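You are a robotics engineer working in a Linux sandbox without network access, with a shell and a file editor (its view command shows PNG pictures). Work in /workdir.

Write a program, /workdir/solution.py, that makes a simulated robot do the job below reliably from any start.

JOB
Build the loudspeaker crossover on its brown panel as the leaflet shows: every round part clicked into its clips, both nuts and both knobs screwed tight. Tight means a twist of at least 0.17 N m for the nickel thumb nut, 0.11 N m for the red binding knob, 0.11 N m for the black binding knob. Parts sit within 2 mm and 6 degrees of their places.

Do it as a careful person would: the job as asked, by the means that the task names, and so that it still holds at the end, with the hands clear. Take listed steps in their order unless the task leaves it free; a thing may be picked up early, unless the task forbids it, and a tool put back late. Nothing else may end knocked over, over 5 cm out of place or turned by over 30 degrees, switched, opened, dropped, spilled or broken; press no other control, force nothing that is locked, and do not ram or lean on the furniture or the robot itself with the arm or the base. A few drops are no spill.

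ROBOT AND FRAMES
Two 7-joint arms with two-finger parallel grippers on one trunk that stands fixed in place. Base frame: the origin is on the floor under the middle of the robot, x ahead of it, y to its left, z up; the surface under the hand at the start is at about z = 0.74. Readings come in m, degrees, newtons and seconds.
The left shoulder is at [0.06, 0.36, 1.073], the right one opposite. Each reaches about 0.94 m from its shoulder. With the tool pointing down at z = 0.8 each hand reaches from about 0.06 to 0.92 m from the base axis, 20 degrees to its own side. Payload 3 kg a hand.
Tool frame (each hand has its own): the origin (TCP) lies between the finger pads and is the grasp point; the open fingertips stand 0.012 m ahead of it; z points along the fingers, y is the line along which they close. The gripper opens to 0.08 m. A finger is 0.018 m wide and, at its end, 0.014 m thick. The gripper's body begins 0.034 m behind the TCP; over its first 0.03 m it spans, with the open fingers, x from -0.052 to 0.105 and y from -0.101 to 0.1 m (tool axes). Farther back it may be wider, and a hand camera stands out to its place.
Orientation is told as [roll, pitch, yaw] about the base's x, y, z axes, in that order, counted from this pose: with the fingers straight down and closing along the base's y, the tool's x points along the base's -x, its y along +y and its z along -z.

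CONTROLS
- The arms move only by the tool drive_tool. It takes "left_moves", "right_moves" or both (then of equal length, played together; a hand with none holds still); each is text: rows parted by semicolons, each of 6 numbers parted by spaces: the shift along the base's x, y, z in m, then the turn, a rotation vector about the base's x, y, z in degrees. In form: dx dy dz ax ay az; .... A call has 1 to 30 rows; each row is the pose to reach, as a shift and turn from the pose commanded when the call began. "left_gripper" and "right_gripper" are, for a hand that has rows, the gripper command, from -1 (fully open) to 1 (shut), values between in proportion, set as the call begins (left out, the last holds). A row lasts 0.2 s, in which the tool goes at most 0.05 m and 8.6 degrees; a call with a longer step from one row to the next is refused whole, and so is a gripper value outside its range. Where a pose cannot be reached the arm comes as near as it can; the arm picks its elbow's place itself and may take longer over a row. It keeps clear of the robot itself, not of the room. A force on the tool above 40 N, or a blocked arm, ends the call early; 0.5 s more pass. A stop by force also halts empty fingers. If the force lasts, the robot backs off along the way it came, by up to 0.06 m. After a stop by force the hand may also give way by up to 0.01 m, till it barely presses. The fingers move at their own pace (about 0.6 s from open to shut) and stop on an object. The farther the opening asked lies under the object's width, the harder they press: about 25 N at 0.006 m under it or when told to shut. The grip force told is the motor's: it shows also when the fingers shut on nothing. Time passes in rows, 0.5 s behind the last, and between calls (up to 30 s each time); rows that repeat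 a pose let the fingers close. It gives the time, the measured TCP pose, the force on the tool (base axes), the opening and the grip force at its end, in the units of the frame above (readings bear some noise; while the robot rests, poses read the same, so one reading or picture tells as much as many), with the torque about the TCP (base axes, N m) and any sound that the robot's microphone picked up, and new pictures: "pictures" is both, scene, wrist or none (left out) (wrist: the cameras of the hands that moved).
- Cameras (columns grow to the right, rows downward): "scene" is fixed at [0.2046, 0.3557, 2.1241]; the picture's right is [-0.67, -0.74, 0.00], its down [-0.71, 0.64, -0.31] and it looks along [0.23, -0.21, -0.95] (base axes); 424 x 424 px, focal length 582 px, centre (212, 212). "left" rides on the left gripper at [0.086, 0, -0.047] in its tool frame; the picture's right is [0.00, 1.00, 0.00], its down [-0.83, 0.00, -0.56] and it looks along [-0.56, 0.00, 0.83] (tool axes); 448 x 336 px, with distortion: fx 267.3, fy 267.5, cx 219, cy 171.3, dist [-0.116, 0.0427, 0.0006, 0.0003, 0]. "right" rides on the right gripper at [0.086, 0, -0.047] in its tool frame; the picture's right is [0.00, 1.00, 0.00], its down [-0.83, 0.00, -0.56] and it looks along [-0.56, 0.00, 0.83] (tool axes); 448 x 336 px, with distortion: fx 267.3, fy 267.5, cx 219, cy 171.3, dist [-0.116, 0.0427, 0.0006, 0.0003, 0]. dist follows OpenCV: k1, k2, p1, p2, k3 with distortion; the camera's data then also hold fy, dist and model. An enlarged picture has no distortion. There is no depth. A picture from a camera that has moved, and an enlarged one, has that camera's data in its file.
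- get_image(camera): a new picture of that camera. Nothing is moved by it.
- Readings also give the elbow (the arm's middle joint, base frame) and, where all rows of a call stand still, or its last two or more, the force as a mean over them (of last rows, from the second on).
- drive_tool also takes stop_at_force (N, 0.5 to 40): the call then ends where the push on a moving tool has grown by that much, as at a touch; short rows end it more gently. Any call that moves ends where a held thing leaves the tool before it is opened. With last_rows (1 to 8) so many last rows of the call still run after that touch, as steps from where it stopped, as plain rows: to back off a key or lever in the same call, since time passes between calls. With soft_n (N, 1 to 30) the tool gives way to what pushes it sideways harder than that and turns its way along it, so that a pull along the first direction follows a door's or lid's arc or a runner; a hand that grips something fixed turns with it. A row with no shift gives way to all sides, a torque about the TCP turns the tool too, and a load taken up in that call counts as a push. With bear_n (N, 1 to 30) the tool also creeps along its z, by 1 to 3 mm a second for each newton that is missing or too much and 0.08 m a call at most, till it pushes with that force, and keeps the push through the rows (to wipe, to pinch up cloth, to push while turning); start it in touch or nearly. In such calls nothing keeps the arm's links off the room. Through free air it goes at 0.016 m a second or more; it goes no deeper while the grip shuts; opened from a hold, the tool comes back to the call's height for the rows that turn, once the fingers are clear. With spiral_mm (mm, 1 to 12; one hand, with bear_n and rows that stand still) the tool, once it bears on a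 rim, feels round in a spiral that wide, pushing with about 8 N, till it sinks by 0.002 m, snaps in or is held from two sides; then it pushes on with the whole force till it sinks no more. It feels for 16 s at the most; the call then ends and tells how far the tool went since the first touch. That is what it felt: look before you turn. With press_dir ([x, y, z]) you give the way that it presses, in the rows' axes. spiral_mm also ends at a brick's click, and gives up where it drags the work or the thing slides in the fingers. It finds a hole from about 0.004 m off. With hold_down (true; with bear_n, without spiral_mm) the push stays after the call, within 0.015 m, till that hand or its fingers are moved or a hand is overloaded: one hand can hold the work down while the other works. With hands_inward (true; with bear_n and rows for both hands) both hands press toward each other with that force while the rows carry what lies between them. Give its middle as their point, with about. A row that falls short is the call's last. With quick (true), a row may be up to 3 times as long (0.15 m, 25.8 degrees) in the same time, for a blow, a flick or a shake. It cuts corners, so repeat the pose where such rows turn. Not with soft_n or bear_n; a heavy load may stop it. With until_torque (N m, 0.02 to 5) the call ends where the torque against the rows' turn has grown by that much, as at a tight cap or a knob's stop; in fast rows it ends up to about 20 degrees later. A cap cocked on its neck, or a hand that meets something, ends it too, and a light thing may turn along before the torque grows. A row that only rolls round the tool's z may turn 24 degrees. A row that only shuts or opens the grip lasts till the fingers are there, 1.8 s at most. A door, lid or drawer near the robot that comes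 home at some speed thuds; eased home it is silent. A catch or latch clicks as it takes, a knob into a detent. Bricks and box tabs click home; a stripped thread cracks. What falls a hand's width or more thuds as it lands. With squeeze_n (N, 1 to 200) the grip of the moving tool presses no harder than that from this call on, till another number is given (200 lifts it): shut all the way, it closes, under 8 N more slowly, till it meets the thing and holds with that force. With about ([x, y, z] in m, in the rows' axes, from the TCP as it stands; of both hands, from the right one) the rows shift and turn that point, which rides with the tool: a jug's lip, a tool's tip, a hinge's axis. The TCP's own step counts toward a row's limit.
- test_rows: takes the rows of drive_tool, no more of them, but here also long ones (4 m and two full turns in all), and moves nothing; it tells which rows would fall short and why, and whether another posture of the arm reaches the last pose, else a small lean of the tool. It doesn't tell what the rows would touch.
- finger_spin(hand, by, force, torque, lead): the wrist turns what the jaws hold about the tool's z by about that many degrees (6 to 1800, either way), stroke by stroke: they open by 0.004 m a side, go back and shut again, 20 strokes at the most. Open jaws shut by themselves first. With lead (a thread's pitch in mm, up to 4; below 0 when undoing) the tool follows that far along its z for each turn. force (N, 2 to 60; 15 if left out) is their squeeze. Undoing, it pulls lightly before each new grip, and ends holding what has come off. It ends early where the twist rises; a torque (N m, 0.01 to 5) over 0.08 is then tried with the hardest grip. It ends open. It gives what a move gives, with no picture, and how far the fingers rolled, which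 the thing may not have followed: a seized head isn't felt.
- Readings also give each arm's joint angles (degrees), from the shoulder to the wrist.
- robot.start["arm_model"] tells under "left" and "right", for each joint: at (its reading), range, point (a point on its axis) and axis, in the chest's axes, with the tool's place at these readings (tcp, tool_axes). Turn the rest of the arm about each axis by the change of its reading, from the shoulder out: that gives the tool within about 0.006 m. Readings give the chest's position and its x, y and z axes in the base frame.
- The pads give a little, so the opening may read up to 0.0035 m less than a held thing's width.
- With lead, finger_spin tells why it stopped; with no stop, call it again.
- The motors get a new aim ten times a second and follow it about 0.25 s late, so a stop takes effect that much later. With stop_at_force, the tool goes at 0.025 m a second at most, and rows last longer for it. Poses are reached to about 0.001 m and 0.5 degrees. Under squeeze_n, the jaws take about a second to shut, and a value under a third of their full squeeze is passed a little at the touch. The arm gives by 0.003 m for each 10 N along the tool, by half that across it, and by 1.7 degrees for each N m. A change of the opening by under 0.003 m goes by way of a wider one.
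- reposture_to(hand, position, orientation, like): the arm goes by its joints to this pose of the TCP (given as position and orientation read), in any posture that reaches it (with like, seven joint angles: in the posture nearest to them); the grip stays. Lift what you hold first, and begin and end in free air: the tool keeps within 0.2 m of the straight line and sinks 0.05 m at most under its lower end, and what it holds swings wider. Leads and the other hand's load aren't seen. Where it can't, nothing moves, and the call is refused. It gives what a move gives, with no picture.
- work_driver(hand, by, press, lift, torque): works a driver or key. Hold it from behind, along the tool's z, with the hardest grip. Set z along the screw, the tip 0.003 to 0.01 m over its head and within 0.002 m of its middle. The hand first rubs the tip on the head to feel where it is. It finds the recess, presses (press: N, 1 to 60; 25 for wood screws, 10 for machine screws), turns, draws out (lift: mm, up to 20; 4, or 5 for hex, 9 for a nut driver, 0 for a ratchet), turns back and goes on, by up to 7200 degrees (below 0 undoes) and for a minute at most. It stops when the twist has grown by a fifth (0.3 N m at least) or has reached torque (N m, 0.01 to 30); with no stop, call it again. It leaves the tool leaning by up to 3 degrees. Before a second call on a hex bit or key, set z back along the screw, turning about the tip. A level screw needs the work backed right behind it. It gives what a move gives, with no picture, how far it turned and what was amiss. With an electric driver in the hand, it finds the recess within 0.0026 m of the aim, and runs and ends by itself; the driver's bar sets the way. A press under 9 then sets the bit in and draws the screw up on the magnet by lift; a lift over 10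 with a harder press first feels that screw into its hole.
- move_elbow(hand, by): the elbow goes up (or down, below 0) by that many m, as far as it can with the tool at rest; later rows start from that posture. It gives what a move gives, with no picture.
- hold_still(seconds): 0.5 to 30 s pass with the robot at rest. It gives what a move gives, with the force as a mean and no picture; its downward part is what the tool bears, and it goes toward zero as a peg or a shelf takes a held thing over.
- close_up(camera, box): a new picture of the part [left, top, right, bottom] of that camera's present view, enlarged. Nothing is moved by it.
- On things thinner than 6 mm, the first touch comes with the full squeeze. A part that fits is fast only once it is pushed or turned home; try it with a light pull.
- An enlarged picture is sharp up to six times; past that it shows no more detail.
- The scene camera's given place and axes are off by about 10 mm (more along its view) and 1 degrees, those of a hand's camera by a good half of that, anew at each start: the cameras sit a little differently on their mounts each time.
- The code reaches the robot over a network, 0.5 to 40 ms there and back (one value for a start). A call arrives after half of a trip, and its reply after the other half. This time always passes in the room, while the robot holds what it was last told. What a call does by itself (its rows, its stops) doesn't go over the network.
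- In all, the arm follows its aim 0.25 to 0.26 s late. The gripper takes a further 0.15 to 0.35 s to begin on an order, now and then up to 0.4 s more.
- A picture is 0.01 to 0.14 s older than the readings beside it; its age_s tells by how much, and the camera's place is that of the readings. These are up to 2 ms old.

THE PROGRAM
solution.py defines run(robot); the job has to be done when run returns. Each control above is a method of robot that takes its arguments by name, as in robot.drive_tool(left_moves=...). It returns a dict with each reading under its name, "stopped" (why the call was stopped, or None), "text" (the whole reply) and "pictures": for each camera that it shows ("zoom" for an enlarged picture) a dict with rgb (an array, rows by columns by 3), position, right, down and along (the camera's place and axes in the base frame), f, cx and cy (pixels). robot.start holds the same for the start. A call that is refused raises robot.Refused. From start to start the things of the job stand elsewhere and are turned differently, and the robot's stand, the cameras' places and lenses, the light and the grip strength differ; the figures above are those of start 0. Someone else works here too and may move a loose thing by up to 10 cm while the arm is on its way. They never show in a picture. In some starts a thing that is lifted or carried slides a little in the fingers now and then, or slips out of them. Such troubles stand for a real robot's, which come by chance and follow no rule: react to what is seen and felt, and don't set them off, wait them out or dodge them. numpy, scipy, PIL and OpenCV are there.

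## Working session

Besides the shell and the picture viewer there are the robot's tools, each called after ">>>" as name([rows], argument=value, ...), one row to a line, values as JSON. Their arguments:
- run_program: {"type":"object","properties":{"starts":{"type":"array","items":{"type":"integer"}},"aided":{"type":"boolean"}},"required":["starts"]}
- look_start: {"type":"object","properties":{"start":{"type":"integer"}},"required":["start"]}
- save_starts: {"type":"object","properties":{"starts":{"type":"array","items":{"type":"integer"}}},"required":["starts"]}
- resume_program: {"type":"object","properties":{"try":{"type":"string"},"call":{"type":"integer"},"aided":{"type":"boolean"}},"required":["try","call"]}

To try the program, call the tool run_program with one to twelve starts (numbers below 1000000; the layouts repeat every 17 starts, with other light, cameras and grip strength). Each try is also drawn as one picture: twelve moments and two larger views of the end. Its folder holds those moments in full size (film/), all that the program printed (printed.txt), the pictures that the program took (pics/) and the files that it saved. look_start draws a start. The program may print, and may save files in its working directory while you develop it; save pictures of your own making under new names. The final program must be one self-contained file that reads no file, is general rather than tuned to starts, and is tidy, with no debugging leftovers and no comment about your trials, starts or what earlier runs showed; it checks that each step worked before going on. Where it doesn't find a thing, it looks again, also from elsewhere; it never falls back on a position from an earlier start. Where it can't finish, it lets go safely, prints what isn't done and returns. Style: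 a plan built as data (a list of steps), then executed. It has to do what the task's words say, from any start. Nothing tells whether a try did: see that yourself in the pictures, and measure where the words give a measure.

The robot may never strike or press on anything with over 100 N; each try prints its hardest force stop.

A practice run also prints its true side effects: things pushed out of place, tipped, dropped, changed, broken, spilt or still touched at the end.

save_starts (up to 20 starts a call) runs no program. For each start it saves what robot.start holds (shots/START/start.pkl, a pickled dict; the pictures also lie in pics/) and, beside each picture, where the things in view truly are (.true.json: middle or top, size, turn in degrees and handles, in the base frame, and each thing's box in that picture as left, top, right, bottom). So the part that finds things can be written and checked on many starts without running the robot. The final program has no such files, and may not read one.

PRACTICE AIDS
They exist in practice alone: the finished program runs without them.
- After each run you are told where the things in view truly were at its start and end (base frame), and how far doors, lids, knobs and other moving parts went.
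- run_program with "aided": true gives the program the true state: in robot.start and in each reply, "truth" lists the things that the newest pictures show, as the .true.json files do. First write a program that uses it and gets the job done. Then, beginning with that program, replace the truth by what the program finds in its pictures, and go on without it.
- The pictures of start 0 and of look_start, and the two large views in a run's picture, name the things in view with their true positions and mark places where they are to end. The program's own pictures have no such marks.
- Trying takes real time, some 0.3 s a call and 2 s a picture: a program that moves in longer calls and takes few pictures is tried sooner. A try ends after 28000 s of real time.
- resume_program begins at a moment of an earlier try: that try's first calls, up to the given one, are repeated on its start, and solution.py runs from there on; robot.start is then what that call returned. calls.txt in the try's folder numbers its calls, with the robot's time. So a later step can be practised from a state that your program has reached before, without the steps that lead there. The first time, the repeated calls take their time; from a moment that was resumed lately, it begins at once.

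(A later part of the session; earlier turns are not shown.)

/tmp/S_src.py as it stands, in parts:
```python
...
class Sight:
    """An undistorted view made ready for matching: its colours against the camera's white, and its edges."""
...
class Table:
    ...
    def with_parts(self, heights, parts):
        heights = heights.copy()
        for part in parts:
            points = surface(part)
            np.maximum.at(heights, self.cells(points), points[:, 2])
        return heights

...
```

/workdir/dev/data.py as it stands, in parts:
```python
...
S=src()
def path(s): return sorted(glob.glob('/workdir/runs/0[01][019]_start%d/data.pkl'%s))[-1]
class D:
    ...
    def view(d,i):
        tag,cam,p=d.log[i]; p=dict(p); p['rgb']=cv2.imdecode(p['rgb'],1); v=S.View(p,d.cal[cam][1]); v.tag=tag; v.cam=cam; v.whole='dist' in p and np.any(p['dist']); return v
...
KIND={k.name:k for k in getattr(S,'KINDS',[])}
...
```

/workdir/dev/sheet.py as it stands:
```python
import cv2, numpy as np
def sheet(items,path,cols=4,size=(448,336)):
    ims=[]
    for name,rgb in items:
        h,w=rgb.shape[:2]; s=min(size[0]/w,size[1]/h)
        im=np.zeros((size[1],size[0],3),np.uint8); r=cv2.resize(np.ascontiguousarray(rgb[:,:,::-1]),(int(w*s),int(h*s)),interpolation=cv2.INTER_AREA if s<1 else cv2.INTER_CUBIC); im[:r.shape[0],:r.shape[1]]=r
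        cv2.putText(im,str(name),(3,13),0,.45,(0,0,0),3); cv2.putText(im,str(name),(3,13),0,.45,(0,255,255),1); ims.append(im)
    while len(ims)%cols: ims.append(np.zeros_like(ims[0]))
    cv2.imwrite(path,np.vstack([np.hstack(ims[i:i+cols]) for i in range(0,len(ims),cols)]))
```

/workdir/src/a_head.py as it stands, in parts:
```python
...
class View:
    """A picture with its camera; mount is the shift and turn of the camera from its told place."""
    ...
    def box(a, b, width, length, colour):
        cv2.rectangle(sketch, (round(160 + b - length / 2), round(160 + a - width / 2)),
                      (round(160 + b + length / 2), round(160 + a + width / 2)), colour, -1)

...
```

>>> run_program(starts=[26,27,28,29,30,31,32,33], aided=true)

```text
start 26: the program ran to its end; ended at 69 s after 161 calls; force stops 0; side effects: none; picture: runs/017_start26/film.png
truly, at the start (base frame, m): large air coil middle [0.725, -0.221, 0.762], turned -101.0 degrees; clamp disc middle [0.607, -0.263, 0.762], turned -90.0 degrees; small air coil middle [0.461, -0.406, 0.75], turned 136.0 degrees; clamp disc middle [0.607, -0.351, 0.762], turned -90.0 degrees; red post collar middle [0.728, -0.021, 0.744], turned -119.0 degrees; black post collar middle [0.716, -0.41, 0.744], turned 1.0 degrees; green power resistor middle [0.774, 0.26, 0.747], turned 125.0 degrees; blue film capacitor middle [0.414, -0.001, 0.748], turned 74.0 degrees; white speaker fuse middle [0.457, 0.167, 0.747], turned -78.0 degrees; yellow film capacitor middle [0.458, 0.266, 0.759], turned 169.0 degrees; red tweeter capacitor middle [0.608, 0.175, 0.762], turned 68.0 degrees; green power resistor middle [0.775, 0.113, 0.747], turned 90.0 degrees; iron-cored coil middle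 [0.616, 0.281, 0.752], turned -179.0 degrees; nickel thumb nut middle [0.427, -0.337, 0.747], turned -28.0 degrees; nickel thumb nut middle [0.692, -0.068, 0.747], turned 35.0 degrees; red binding knob middle [0.743, -0.325, 0.749], turned -22.0 degrees
truly, at the end (base frame, m): large air coil middle [0.725, -0.221, 0.762], turned -101.0 degrees; clamp disc middle [0.607, -0.263, 0.762], turned -90.0 degrees; small air coil middle [0.461, -0.406, 0.75], turned 136.0 degrees; clamp disc middle [0.607, -0.351, 0.762], turned -90.0 degrees; red post collar middle [0.728, -0.021, 0.744], turned -119.0 degrees; black post collar middle [0.716, -0.41, 0.744], turned 1.0 degrees; green power resistor middle [0.774, 0.26, 0.747], turned 125.0 degrees; blue film capacitor middle [0.414, -0.001, 0.748], turned 74.0 degrees; white speaker fuse middle [0.457, 0.167, 0.747], turned -78.0 degrees; yellow film capacitor middle [0.458, 0.266, 0.759], turned 169.0 degrees; red tweeter capacitor middle [0.608, 0.175, 0.762], turned 68.0 degrees; green power resistor middle [0.775, 0.113, 0.747], turned 90.0 degrees; nickel thumb nut middle [0.427, -0.337, 0.747], turned -28.0 degrees; nickel thumb nut middle [0.692, -0.068, 0.747], turned 35.0 degrees; red binding knob middle [0.743, -0.325, 0.749], turned -22.0 degrees; black binding knob middle [0.632, -0.43, 0.749], turned 9.0 degrees
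 0.3  46.5  -3.7]
[ 2. -4.  1.] [ -3.5   5.2   0.7 129.6  -0.2  45.3  -2.7]
[-2.  1. -6.] [ 10.4  10.8  10.7 123.2  -2.8  46.4  22.8]
[-1.  5.  2.] [  -8.    35.8   31.4   88.9  -20.5   61.1 -151.5]
[ 1. -4.  2.] [ -27.    29.9   29.1   97.2  -16.9   57.2 -171.9]
[-5.  1.  3.] [ -34.6  -12.3   32.5  148.     9.9   42.7 -190.1]
[ 3.  6. -1.] [ -27.3   -2.3   52.3  138.4    3.    43.3 -157.1]
real 110.7052104473114 1.3367769718170166 2 MemTotal:        4080424 kB
MemFree:         2563228 kB
MemA
.............................................................................................................................................................................................................................................................................................................................................................................................................................................................................................................................................................................................................................................................................................................................................................................................................................................................................................................................................................................................................................................................................................................................................................................................................................................................................................................................................................................................................................................................................................................................................................................................................................................................................................................................................................................................................................................................................................................................................................................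...................................................................................................

start 27: the program ran to its end; ended at 71 s after 161 calls; force stops 0; side effects: none; picture: runs/017_start27/film.png
truly, at the start (base frame, m): large air coil middle [0.725, -0.25, 0.762], turned 110.0 degrees; clamp disc middle [0.607, -0.213, 0.762], turned -90.0 degrees; small air coil middle [0.692, -0.137, 0.75], turned 37.0 degrees; clamp disc middle [0.607, -0.301, 0.762], turned -90.0 degrees; red post collar middle [0.435, -0.131, 0.744], turned 152.0 degrees; black post collar middle [0.568, -0.363, 0.744], turned 166.0 degrees; green power resistor middle [0.75, 0.305, 0.747], turned -160.0 degrees; blue film capacitor middle [0.736, -0.039, 0.748], turned -34.0 degrees; white speaker fuse middle [0.534, 0.232, 0.759], turned -156.0 degrees; yellow film capacitor middle [0.418, 0.21, 0.753], turned -165.0 degrees; red tweeter capacitor middle [0.412, 0.362, 0.75], turned 45.0 degrees; green power resistor middle [0.694, 0.189, 0.759], turned -55.0 degrees; iron-cored coil middle [0.725, 0.108, 0.752], turned -88.0 degrees; nickel thumb nut middle [0.414, -0.004, 0.747], turned -79.0 degrees; nickel thumb nut middle [0.504, -0.356, 0.747], turned -91.0 degrees; red binding knob middle [0.418, -0.267, 0.749], turned -14.0 degrees
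truly, at the end (base frame, m): large air coil middle [0.725, -0.25, 0.762], turned 110.0 degrees; clamp disc middle [0.607, -0.213, 0.762], turned -90.0 degrees; small air coil middle [0.692, -0.137, 0.75], turned 37.0 degrees; clamp disc middle [0.607, -0.301, 0.762], turned -90.0 degrees; red post collar middle [0.435, -0.131, 0.744], turned 152.0 degrees; black post collar middle [0.568, -0.363, 0.744], turned 166.0 degrees; green power resistor middle [0.75, 0.305, 0.747], turned -160.0 degrees; blue film capacitor middle [0.736, -0.039, 0.748], turned -34.0 degrees; white speaker fuse middle [0.534, 0.232, 0.759], turned -156.0 degrees; yellow film capacitor middle [0.418, 0.21, 0.753], turned -165.0 degrees; red tweeter capacitor middle [0.412, 0.362, 0.75], turned 45.0 degrees; green power resistor middle [0.694, 0.189, 0.759], turned -55.0 degrees; iron-cored coil middle [0.725, 0.108, 0.752], turned -88.0 degrees; nickel thumb nut middle [0.414, -0.004, 0.747], turned -79.0 degrees; nickel thumb nut middle [0.504, -0.356, 0.747], turned -91.0 degrees; red binding knob middle [0.418, -0.267, 0.749], turned -14.0 degrees
3.7  46.8   2.9]
[ 0.  2. -5.] [ -1.    5.5   4.6 130.3  -0.9  44.4   4.3]
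[-2.  1.  4.] [ 12.5  13.   13.5 118.9  -3.7  48.3  28.3]
[ 3.  1. -1.] [  -5.3   40.9   34.5   82.8  -24.3   64.1 -146.9]
[-0. -1.  1.] [ -26.3   31.1   33.8   97.4  -19.9   57.6 -165.4]
[ 3.  1. -3.] [ -35.4  -11.    40.1  146.9   10.7   41.8 -183.7]
[-3. -2.  1.] [ -27.7    0.6   57.6  135.9   -0.8   43.6 -149.6]
real 108.94447207450867 0.9144067764282227 2 MemTotal:        4080424 kB
MemFree:         2236100 kB
MemA
........................................................................................................................................................................................................................................................................................................................................................................................................................................................................................................................................................................................................................................................................................................................................................................................................................................................................................................................................................................................................................................................................................................................................................................................................................................................................................................................................................................................................................................................................................................................................................................................................................................................................................................................................................................................................................................................................................................................................................................................................................................................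........................

start 28: the program ran to its end; ended at 75 s after 161 calls; force stops 0; side effects: none; picture: runs/017_start28/film.png
truly, at the start (base frame, m): large air coil middle [0.805, -0.261, 0.753], turned -8.0 degrees; clamp disc middle [0.657, -0.113, 0.762], turned -90.0 degrees; small air coil middle [0.588, -0.094, 0.762], turned 3.0 degrees; clamp disc middle [0.657, -0.201, 0.762], turned -90.0 degrees; red post collar middle [0.47, -0.133, 0.744], turned 168.0 degrees; black post collar middle [0.456, 0.091, 0.744], turned -12.0 degrees; green power resistor middle [0.533, 0.449, 0.747], turned 66.0 degrees; blue film capacitor middle [0.682, 0.458, 0.748], turned 113.0 degrees; white speaker fuse middle [0.498, 0.199, 0.747], turned 104.0 degrees; yellow film capacitor middle [0.749, -0.029, 0.753], turned -34.0 degrees; red tweeter capacitor middle [0.742, 0.209, 0.75], turned -111.0 degrees; green power resistor middle [0.624, 0.412, 0.759], turned 158.0 degrees; iron-cored coil middle [0.735, 0.327, 0.764], turned 28.0 degrees; nickel thumb nut middle [0.649, -0.263, 0.747], turned -95.0 degrees; nickel thumb nut middle [0.642, -0.073, 0.759], turned 90.0 degrees; red binding knob middle [0.822, -0.144, 0.749], turned 161.0 degrees
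truly, at the end (base frame, m): large air coil middle [0.805, -0.261, 0.753], turned -8.0 degrees; clamp disc middle [0.657, -0.113, 0.762], turned -90.0 degrees; small air coil middle [0.588, -0.094, 0.762], turned 3.0 degrees; clamp disc middle [0.657, -0.201, 0.762], turned -90.0 degrees; red post collar middle [0.47, -0.133, 0.744], turned 168.0 degrees; black post collar middle [0.456, 0.091, 0.744], turned -12.0 degrees; green power resistor middle [0.533, 0.449, 0.747], turned 66.0 degrees; blue film capacitor middle [0.682, 0.458, 0.748], turned 113.0 degrees; white speaker fuse middle [0.498, 0.199, 0.747], turned 104.0 degrees; yellow film capacitor middle [0.749, -0.029, 0.753], turned -34.0 degrees; red tweeter capacitor middle [0.742, 0.209, 0.75], turned -111.0 degrees; green power resistor middle [0.624, 0.412, 0.759], turned 158.0 degrees; iron-cored coil middle [0.735, 0.327, 0.764], turned 28.0 degrees; nickel thumb nut middle [0.642, -0.073, 0.759], turned 90.0 degrees; red binding knob middle [0.822, -0.144, 0.749], turned 161.0 degrees; black binding knob middle [0.594, -0.259, 0.749], turned -7.0 degrees
12.1 159.4   6.6  41.8  16. ]
[5. 1. 0.] [  4.2  15.6   9.1 115.4  -3.3  49.6  15.2]
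[-2.  1. -1.] [19.9 28.5 13.5 96.4 -7.7 56.  36. ]
[-3.  2.  2.] [   7.2   56.    36.3   56.3  -30.5   76.  -142.2]
[-0. -1.  1.] [ -17.4   44.8   39.1   78.4  -28.8   66.7 -155.4]
[ 3. -1. -8.] [ -40.6    4.3   55.5  134.8   -5.    42.9 -161.4]
[1. 3. 5.] [ -12.    24.6   51.9  113.1  -23.9   53.6 -128. ]
real 107.41052031517029 0.6949253082275391 2 MemTotal:        4080424 kB
MemFree:         2761332 kB
MemA
..................................................................................................................................................................................................................................................................................................................................................................................................................................................................................................................................................................................................................................................................................................................................................................................................................................................................................................................................................................................................................................................................................................................................................................................................................................................................................................................................................................................................................................................................................................................................................................................................................................................................................................................................................................................................................................................................................................................................................................................................................................................................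..............

start 29: the program ran to its end; ended at 75 s after 161 calls; force stops 0; side effects: none; picture: runs/017_start29/film.png
truly, at the start (base frame, m): large air coil middle [0.768, 0.053, 0.753], turned -73.0 degrees; clamp disc middle [0.657, -0.063, 0.762], turned -90.0 degrees; small air coil middle [0.772, -0.218, 0.75], turned -70.0 degrees; clamp disc middle [0.657, -0.151, 0.762], turned -90.0 degrees; red post collar middle [0.384, 0.013, 0.744], turned 4.0 degrees; black post collar middle [0.797, -0.099, 0.744], turned -21.0 degrees; green power resistor middle [0.477, 0.472, 0.747], turned -113.0 degrees; blue film capacitor middle [0.701, 0.304, 0.76], turned -137.0 degrees; white speaker fuse middle [0.828, 0.455, 0.747], turned 85.0 degrees; yellow film capacitor middle [0.801, 0.425, 0.753], turned 76.0 degrees; red tweeter capacitor middle [0.789, 0.285, 0.75], turned 0.0 degrees; green power resistor middle [0.458, 0.31, 0.747], turned 5.0 degrees; iron-cored coil middle [0.483, 0.373, 0.752], turned 140.0 degrees; nickel thumb nut middle [0.559, -0.202, 0.747], turned -175.0 degrees; nickel thumb nut middle [0.622, -0.227, 0.747], turned 16.0 degrees; red binding knob middle [0.471, -0.061, 0.749], turned 10.0 degrees
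truly, at the end (base frame, m): large air coil middle [0.768, 0.053, 0.753], turned -73.0 degrees; clamp disc middle [0.657, -0.063, 0.762], turned -90.0 degrees; small air coil middle [0.772, -0.218, 0.75], turned -70.0 degrees; clamp disc middle [0.657, -0.151, 0.762], turned -90.0 degrees; red post collar middle [0.384, 0.013, 0.744], turned 4.0 degrees; black post collar middle [0.797, -0.099, 0.744], turned -21.0 degrees; green power resistor middle [0.477, 0.472, 0.747], turned -113.0 degrees; blue film capacitor middle [0.701, 0.304, 0.76], turned -137.0 degrees; white speaker fuse middle [0.828, 0.455, 0.747], turned 85.0 degrees; yellow film capacitor middle [0.801, 0.425, 0.753], turned 76.0 degrees; red tweeter capacitor middle [0.789, 0.285, 0.75], turned 0.0 degrees; green power resistor middle [0.458, 0.31, 0.747], turned 5.0 degrees; iron-cored coil middle [0.483, 0.373, 0.752], turned 140.0 degrees; nickel thumb nut middle [0.559, -0.202, 0.747], turned -175.0 degrees; nickel thumb nut middle [0.622, -0.227, 0.747], turned 16.0 degrees; red binding knob middle [0.471, -0.061, 0.749], turned 10.0 degrees
-1.3 156.6  -0.4  41.1  28. ]
[3. 0. 1.] [ 25.9  16.8  -9.  113.4   3.1  50.1  15.2]
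[-2. -1. -1.] [37.1 32.3 -2.7 89.2  1.6 58.6 34. ]
[-1. -2.  1.] [  14.5   51.4   25.3   60.4  -20.7   72.5 -142.5]
[ 0. -1. -1.] [  -3.6   43.1   25.1   75.1  -18.2   65.9 -156.9]
[1. 2. 0.] [ -11.3    3.9   31.8  132.2   -2.7   44.3 -157.5]
[-0.  1. -1.] [   7.8   24.5   34.9  107.5  -17.2   53.4 -129.5]
real 106.20277571678162 0.7621891498565674 2 MemTotal:        4080424 kB
MemFree:         2711636 kB
MemA
..................................................................................................................................................................................................................................................................................................................................................................................................................................................................................................................................................................................................................................................................................................................................................................................................................................................................................................................................................................................................................................................................................................................................................................................................................................................................................................................................................................................................................................................................................................................................................................................................................................................................................................................................................................................................................................................................................................................................................................................................................................................................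..............

start 30: the program ran to its end; ended at 79 s after 161 calls; force stops 0; side effects: none; picture: runs/017_start30/film.png
truly, at the start (base frame, m): large air coil middle [0.764, -0.041, 0.753], turned 150.0 degrees; clamp disc middle [0.657, -0.113, 0.762], turned -90.0 degrees; small air coil middle [0.803, -0.255, 0.75], turned -31.0 degrees; clamp disc middle [0.657, -0.201, 0.762], turned -90.0 degrees; red post collar middle [0.757, 0.025, 0.744], turned -85.0 degrees; black post collar middle [0.735, -0.107, 0.756], turned -33.0 degrees; green power resistor middle [0.738, 0.278, 0.759], turned 138.0 degrees; blue film capacitor middle [0.794, 0.194, 0.748], turned -176.0 degrees; white speaker fuse middle [0.762, 0.347, 0.759], turned 66.0 degrees; yellow film capacitor middle [0.521, 0.46, 0.753], turned 26.0 degrees; red tweeter capacitor middle [0.629, 0.453, 0.75], turned 95.0 degrees; green power resistor middle [0.725, 0.456, 0.747], turned -149.0 degrees; iron-cored coil middle [0.545, 0.371, 0.764], turned -4.0 degrees; nickel thumb nut middle [0.648, -0.267, 0.747], turned 82.0 degrees; nickel thumb nut middle [0.554, -0.218, 0.759], turned -113.0 degrees; red binding knob middle [0.709, -0.17, 0.761], turned 127.0 degrees
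truly, at the end (base frame, m): large air coil middle [0.764, -0.041, 0.753], turned 150.0 degrees; clamp disc middle [0.657, -0.113, 0.762], turned -90.0 degrees; small air coil middle [0.803, -0.255, 0.75], turned -31.0 degrees; clamp disc middle [0.657, -0.201, 0.762], turned -90.0 degrees; red post collar middle [0.757, 0.025, 0.744], turned -85.0 degrees; black post collar middle [0.735, -0.107, 0.756], turned -33.0 degrees; green power resistor middle [0.738, 0.278, 0.759], turned 138.0 degrees; blue film capacitor middle [0.794, 0.194, 0.748], turned -176.0 degrees; white speaker fuse middle [0.762, 0.347, 0.759], turned 66.0 degrees; yellow film capacitor middle [0.521, 0.46, 0.753], turned 26.0 degrees; red tweeter capacitor middle [0.629, 0.453, 0.75], turned 95.0 degrees; green power resistor middle [0.725, 0.456, 0.747], turned -149.0 degrees; iron-cored coil middle [0.545, 0.371, 0.764], turned -4.0 degrees; nickel thumb nut middle [0.648, -0.267, 0.747], turned 82.0 degrees; nickel thumb nut middle [0.554, -0.218, 0.759], turned -113.0 degrees; red binding knob middle [0.709, -0.17, 0.761], turned 127.0 degrees
 158.5   2.   42.4  18.8]
[ 1.  2. -6.] [ 12.6  15.2   0.4 116.6  -0.3  48.2  13.4]
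[-0.  1.  0.] [26.3 28.2  6.  95.7 -3.6 56.4 33.5]
[-1. -0.  3.] [   9.7   54.9   30.8   55.6  -25.8   75.5 -144.6]
[-1.  0. -1.] [ -12.3   42.3   31.2   78.8  -22.6   65.  -158. ]
[ 3. -2.  3.] [ -27.7    1.6   42.4  134.4   -1.5   44.2 -164. ]
[-3.  1.  1.] [  -5.9   21.3   44.6  114.4  -19.1   51.6 -131. ]
real 110.06032967567444 0.79510498046875 2 MemTotal:        4080424 kB
MemFree:         2375864 kB
MemA
.................................................................................................................................................................................................................................................................................................................................................................................................................................................................................................................................................................................................................................................................................................................................................................................................................................................................................................................................................................................................................................................................................................................................................................................................................................................................................................................................................................................................................................................................................................................................................................................................................................................................................................................................................................................................................................................................................................................................................................................................................................................................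...............

start 31: the program ran to its end; ended at 78 s after 161 calls; force stops 0; side effects: none; picture: runs/017_start31/film.png
truly, at the start (base frame, m): large air coil middle [0.457, 0.06, 0.753], turned -127.0 degrees; clamp disc middle [0.657, -0.113, 0.762], turned -90.0 degrees; small air coil middle [0.717, -0.107, 0.762], turned 99.0 degrees; clamp disc middle [0.657, -0.201, 0.762], turned -90.0 degrees; red post collar middle [0.779, -0.035, 0.744], turned -79.0 degrees; black post collar middle [0.758, 0.201, 0.744], turned -85.0 degrees; green power resistor middle [0.783, 0.391, 0.747], turned -109.0 degrees; blue film capacitor middle [0.577, 0.334, 0.76], turned -176.0 degrees; white speaker fuse middle [0.528, 0.36, 0.759], turned 77.0 degrees; yellow film capacitor middle [0.632, 0.464, 0.753], turned 1.0 degrees; red tweeter capacitor middle [0.452, 0.371, 0.75], turned 15.0 degrees; green power resistor middle [0.518, 0.46, 0.747], turned 14.0 degrees; iron-cored coil middle [0.692, 0.462, 0.752], turned 22.0 degrees; nickel thumb nut middle [0.797, -0.22, 0.747], turned -128.0 degrees; nickel thumb nut middle [0.537, -0.228, 0.759], turned -164.0 degrees; red binding knob middle [0.498, -0.117, 0.749], turned -4.0 degrees
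truly, at the end (base frame, m): large air coil middle [0.457, 0.06, 0.753], turned -127.0 degrees; clamp disc middle [0.657, -0.113, 0.762], turned -90.0 degrees; small air coil middle [0.717, -0.107, 0.762], turned 99.0 degrees; clamp disc middle [0.657, -0.201, 0.762], turned -90.0 degrees; red post collar middle [0.779, -0.035, 0.744], turned -79.0 degrees; black post collar middle [0.758, 0.201, 0.744], turned -85.0 degrees; green power resistor middle [0.783, 0.391, 0.747], turned -109.0 degrees; blue film capacitor middle [0.577, 0.334, 0.76], turned -176.0 degrees; white speaker fuse middle [0.528, 0.36, 0.759], turned 77.0 degrees; yellow film capacitor middle [0.632, 0.464, 0.753], turned 1.0 degrees; red tweeter capacitor middle [0.452, 0.371, 0.75], turned 15.0 degrees; green power resistor middle [0.518, 0.46, 0.747], turned 14.0 degrees; iron-cored coil middle [0.692, 0.462, 0.752], turned 22.0 degrees; nickel thumb nut middle [0.797, -0.22, 0.747], turned -128.0 degrees; nickel thumb nut middle [0.537, -0.228, 0.759], turned -164.0 degrees; red binding knob middle [0.498, -0.117, 0.749], turned -4.0 degrees
-0.  1.] [ 18.5  14.3  -6.1 117.    2.   48.9  11.2]
[-0.  4.  2.] [33.5 27.9 -2.2 95.8  1.3 56.4 30.8]
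[-1. -2. -2.] [  11.7   52.4   25.1   58.9  -20.5   73.  -145.8]
[ 4. -0. -0.] [  -8.    41.2   25.1   78.3  -18.    64.2 -160.6]
[-5. -1.  3.] [-1.660e+01  0.000e+00  3.160e+01  1.361e+02 -1.000e-01  4.400e+01
 -1.652e+02]
[ 1.  0. -4.] [   1.1   19.8   36.5  114.7  -15.1   50.1 -134.2]
real 107.99644327163696 0.6495356559753418 2 MemTotal:        4080424 kB
MemFree:         2822652 kB
MemA
................................................................................................................................................................................................................................................................................................................................................................................................................................................................................................................................................................................................................................................................................................................................................................................................................................................................................................................................................................................................................................................................................................................................................................................................................................................................................................................................................................................................................................................................................................................................................................................................................................................................................................................................................................................................................................................................................................................................................................................................................................................................................

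start 32: the program ran to its end; ended at 71 s after 161 calls; force stops 0; side effects: none; picture: runs/017_start32/film.png
truly, at the start (base frame, m): large air coil middle [0.749, -0.278, 0.753], turned -167.0 degrees; clamp disc middle [0.607, -0.163, 0.762], turned -90.0 degrees; small air coil middle [0.518, -0.211, 0.762], turned -126.0 degrees; clamp disc middle [0.607, -0.251, 0.762], turned -90.0 degrees; red post collar middle [0.813, -0.218, 0.744], turned 15.0 degrees; black post collar middle [0.719, 0.074, 0.744], turned -152.0 degrees; green power resistor middle [0.734, 0.233, 0.747], turned -75.0 degrees; blue film capacitor middle [0.439, 0.35, 0.748], turned 178.0 degrees; white speaker fuse middle [0.407, 0.148, 0.747], turned -8.0 degrees; yellow film capacitor middle [0.563, 0.242, 0.769], turned -90.0 degrees; red tweeter capacitor middle [0.676, 0.203, 0.762], turned -114.0 degrees; green power resistor middle [0.546, 0.397, 0.747], turned 93.0 degrees; iron-cored coil middle [0.437, 0.249, 0.752], turned -86.0 degrees; nickel thumb nut middle [0.409, -0.197, 0.747], turned -35.0 degrees; nickel thumb nut middle [0.73, -0.118, 0.747], turned 160.0 degrees; red binding knob middle [0.519, -0.312, 0.749], turned -77.0 degrees
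truly, at the end (base frame, m): large air coil middle [0.749, -0.278, 0.753], turned -167.0 degrees; clamp disc middle [0.607, -0.163, 0.762], turned -90.0 degrees; small air coil middle [0.518, -0.211, 0.762], turned -126.0 degrees; clamp disc middle [0.607, -0.251, 0.762], turned -90.0 degrees; red post collar middle [0.813, -0.218, 0.744], turned 15.0 degrees; black post collar middle [0.719, 0.074, 0.744], turned -152.0 degrees; blue film capacitor middle [0.439, 0.35, 0.748], turned 178.0 degrees; white speaker fuse middle [0.407, 0.148, 0.747], turned -8.0 degrees; yellow film capacitor middle [0.563, 0.242, 0.769], turned -90.0 degrees; red tweeter capacitor middle [0.676, 0.203, 0.762], turned -114.0 degrees; green power resistor middle [0.546, 0.397, 0.747], turned 93.0 degrees; iron-cored coil middle [0.437, 0.249, 0.752], turned -86.0 degrees; nickel thumb nut middle [0.409, -0.197, 0.747], turned -35.0 degrees; nickel thumb nut middle [0.73, -0.118, 0.747], turned 160.0 degrees; red binding knob middle [0.519, -0.312, 0.749], turned -77.0 degrees; black binding knob middle [0.738, -0.062, 0.749], turned 25.0 degrees
5.4  45.4  10.6]
[-0.  5. -1.] [  3.5   6.2   5.7 128.6  -0.9  45.6  10. ]
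[-4.  2. -1.] [ 17.2  17.   13.4 113.8  -5.1  49.6  33.3]
[ 3. -4. -0.] [  -1.1   44.8   35.5   76.4  -26.3   67.2 -143.4]
[-0. -1. -2.] [ -23.4   32.8   35.8   96.1  -21.9   58.2 -160.4]
[-1.  2.  5.] [ -33.   -12.    44.1  145.5   12.1   43.9 -178.1]
[-2.  2. -0.] [ -24.3    9.9   59.5  129.8  -12.    45.5 -136.7]
real 106.39287948608398 0.7587573528289795 2 MemTotal:        4080424 kB
MemFree:         2608228 kB
MemA
........................................................................................................................................................................................................................................................................................................................................................................................................................................................................................................................................................................................................................................................................................................................................................................................................................................................................................................................................................................................................................................................................................................................................................................................................................................................................................................................................................................................................................................................................................................................................................................................................................................................................................................................................................................................................................................................................................................................................................................................................................................................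........................

start 33: the program ran to its end; ended at 78 s after 161 calls; force stops 0; side effects: none; picture: runs/017_start33/film.png
truly, at the start (base frame, m): large air coil middle [0.775, -0.314, 0.753], turned -168.0 degrees; clamp disc middle [0.477, -0.223, 0.762], turned -90.0 degrees; small air coil middle [0.539, -0.327, 0.762], turned -104.0 degrees; clamp disc middle [0.477, -0.311, 0.762], turned -90.0 degrees; red post collar middle [0.336, -0.299, 0.749], turned 96.0 degrees; black post collar middle [0.736, -0.116, 0.744], turned -48.0 degrees; green power resistor middle [0.425, -0.007, 0.747], turned 30.0 degrees; blue film capacitor middle [0.782, 0.275, 0.748], turned 44.0 degrees; white speaker fuse middle [0.701, 0.095, 0.747], turned -81.0 degrees; yellow film capacitor middle [0.752, -0.015, 0.753], turned 94.0 degrees; red tweeter capacitor middle [0.594, 0.33, 0.762], turned 92.0 degrees; green power resistor middle [0.43, 0.219, 0.747], turned -111.0 degrees; iron-cored coil middle [0.677, 0.353, 0.752], turned 19.0 degrees; nickel thumb nut middle [0.374, -0.341, 0.759], turned -129.0 degrees; nickel thumb nut middle [0.423, -0.228, 0.759], turned 55.0 degrees; red binding knob middle [0.771, -0.255, 0.749], turned -17.0 degrees
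truly, at the end (base frame, m): large air coil middle [0.775, -0.314, 0.753], turned -168.0 degrees; clamp disc middle [0.477, -0.223, 0.762], turned -90.0 degrees; small air coil middle [0.539, -0.327, 0.762], turned -104.0 degrees; clamp disc middle [0.477, -0.311, 0.762], turned -90.0 degrees; red post collar middle [0.336, -0.299, 0.749], turned 96.0 degrees; black post collar middle [0.736, -0.116, 0.744], turned -48.0 degrees; green power resistor middle [0.425, -0.007, 0.747], turned 30.0 degrees; blue film capacitor middle [0.782, 0.275, 0.748], turned 44.0 degrees; white speaker fuse middle [0.701, 0.095, 0.747], turned -81.0 degrees; yellow film capacitor middle [0.752, -0.015, 0.753], turned 94.0 degrees; red tweeter capacitor middle [0.594, 0.33, 0.762], turned 92.0 degrees; green power resistor middle [0.43, 0.219, 0.747], turned -111.0 degrees; iron-cored coil middle [0.677, 0.353, 0.752], turned 19.0 degrees; nickel thumb nut middle [0.374, -0.341, 0.759], turned -129.0 degrees; nickel thumb nut middle [0.423, -0.228, 0.759], turned 55.0 degrees; red binding knob middle [0.771, -0.255, 0.749], turned -17.0 degrees
0.8   3.5  46.7   3.1]
[ 2. -0. -2.] [ -0.4   5.4   3.7 129.7  -0.8  45.    3.9]
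[-0.  5.  2.] [ 13.7  13.8  12.7 117.9  -4.4  48.7  28.9]
[ 1. -4. -2.] [  -5.5   40.1   34.1   83.9  -24.2   63.4 -146.7]
[1. 3. 2.] [ -25.5   31.3   33.4   96.8  -19.7   58.  -165.3]
[-1. -2. -2.] [ -35.1  -11.5   39.3  147.2   11.2   42.3 -184.7]
[1. 1. 2.] [ -27.3    2.5   57.2  134.5   -2.8   44.3 -148.1]
real 110.80908942222595 1.2706043720245361 2 MemTotal:        4080424 kB
MemFree:         2418604 kB
MemA
..............................................................................................................................................................................................................................................................................................................................................................................................................................................................................................................................................................................................................................................................................................................................................................................................................................................................................................................................................................................................................................................................................................................................................................................................................................................................................................................................................................................................................................................................................................................................................................................................................................................................................................................................................................................................................................................................................................................................................................................................................................................................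..................
```

```bash
cd /workdir
cat > dev/sv.py <<'E'
import sys,time; sys.path.insert(0,'/workdir/dev')
from data import *
cv2.setNumThreads(1)
def mkview(dd):
    v=S.View.__new__(S.View); v.__dict__.update(dd); return v
def load(s):
    raw=pickle.load(open(glob.glob('/workdir/runs/01[67]_start%d/survey.pkl'%(s+17))[0],'rb')); sights=[]
    for side,d,valid,white in raw['views']:
        v=mkview(d); v.rgb=cv2.imdecode(v.rgb,1); valid=np.unpackbits(valid)[:v.rgb.shape[0]*v.rgb.shape[1]].reshape(v.rgb.shape[:2])>0
        sights.append(S.Sight(v,white,valid))
    P=raw['P']; off=np.r_[P[:2]-(np.round((P[:2]-[.01,.04])/.05)*.05+[.01,.04]),0]
    truth=[dict(t,centre=np.array(t['centre'])+off) for t in raw['truth'].values() if t['name'] in KIND]
    return P,sights,truth
def mapimg(T,parts):
    H=T.with_parts(T.ground,parts); im=cv2.applyColorMap(np.uint8(np.clip((H-.74)/.06,0,1)*255),cv2.COLORMAP_VIRIDIS)[...,::-1].copy()
    im[T.with_parts(np.zeros(T.SHAPE),parts)>0]=(255,60,60); return im[::-1,::-1]
if __name__=='__main__':
    P,sights,truth=load(int(sys.argv[1]))
    sheet([(i,sg.view.rgb) for i,sg in enumerate(sights)],'v/a.png',cols=4,size=(490,330))
E
python3 dev/sv.py 16
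```

```text
(no output)
```

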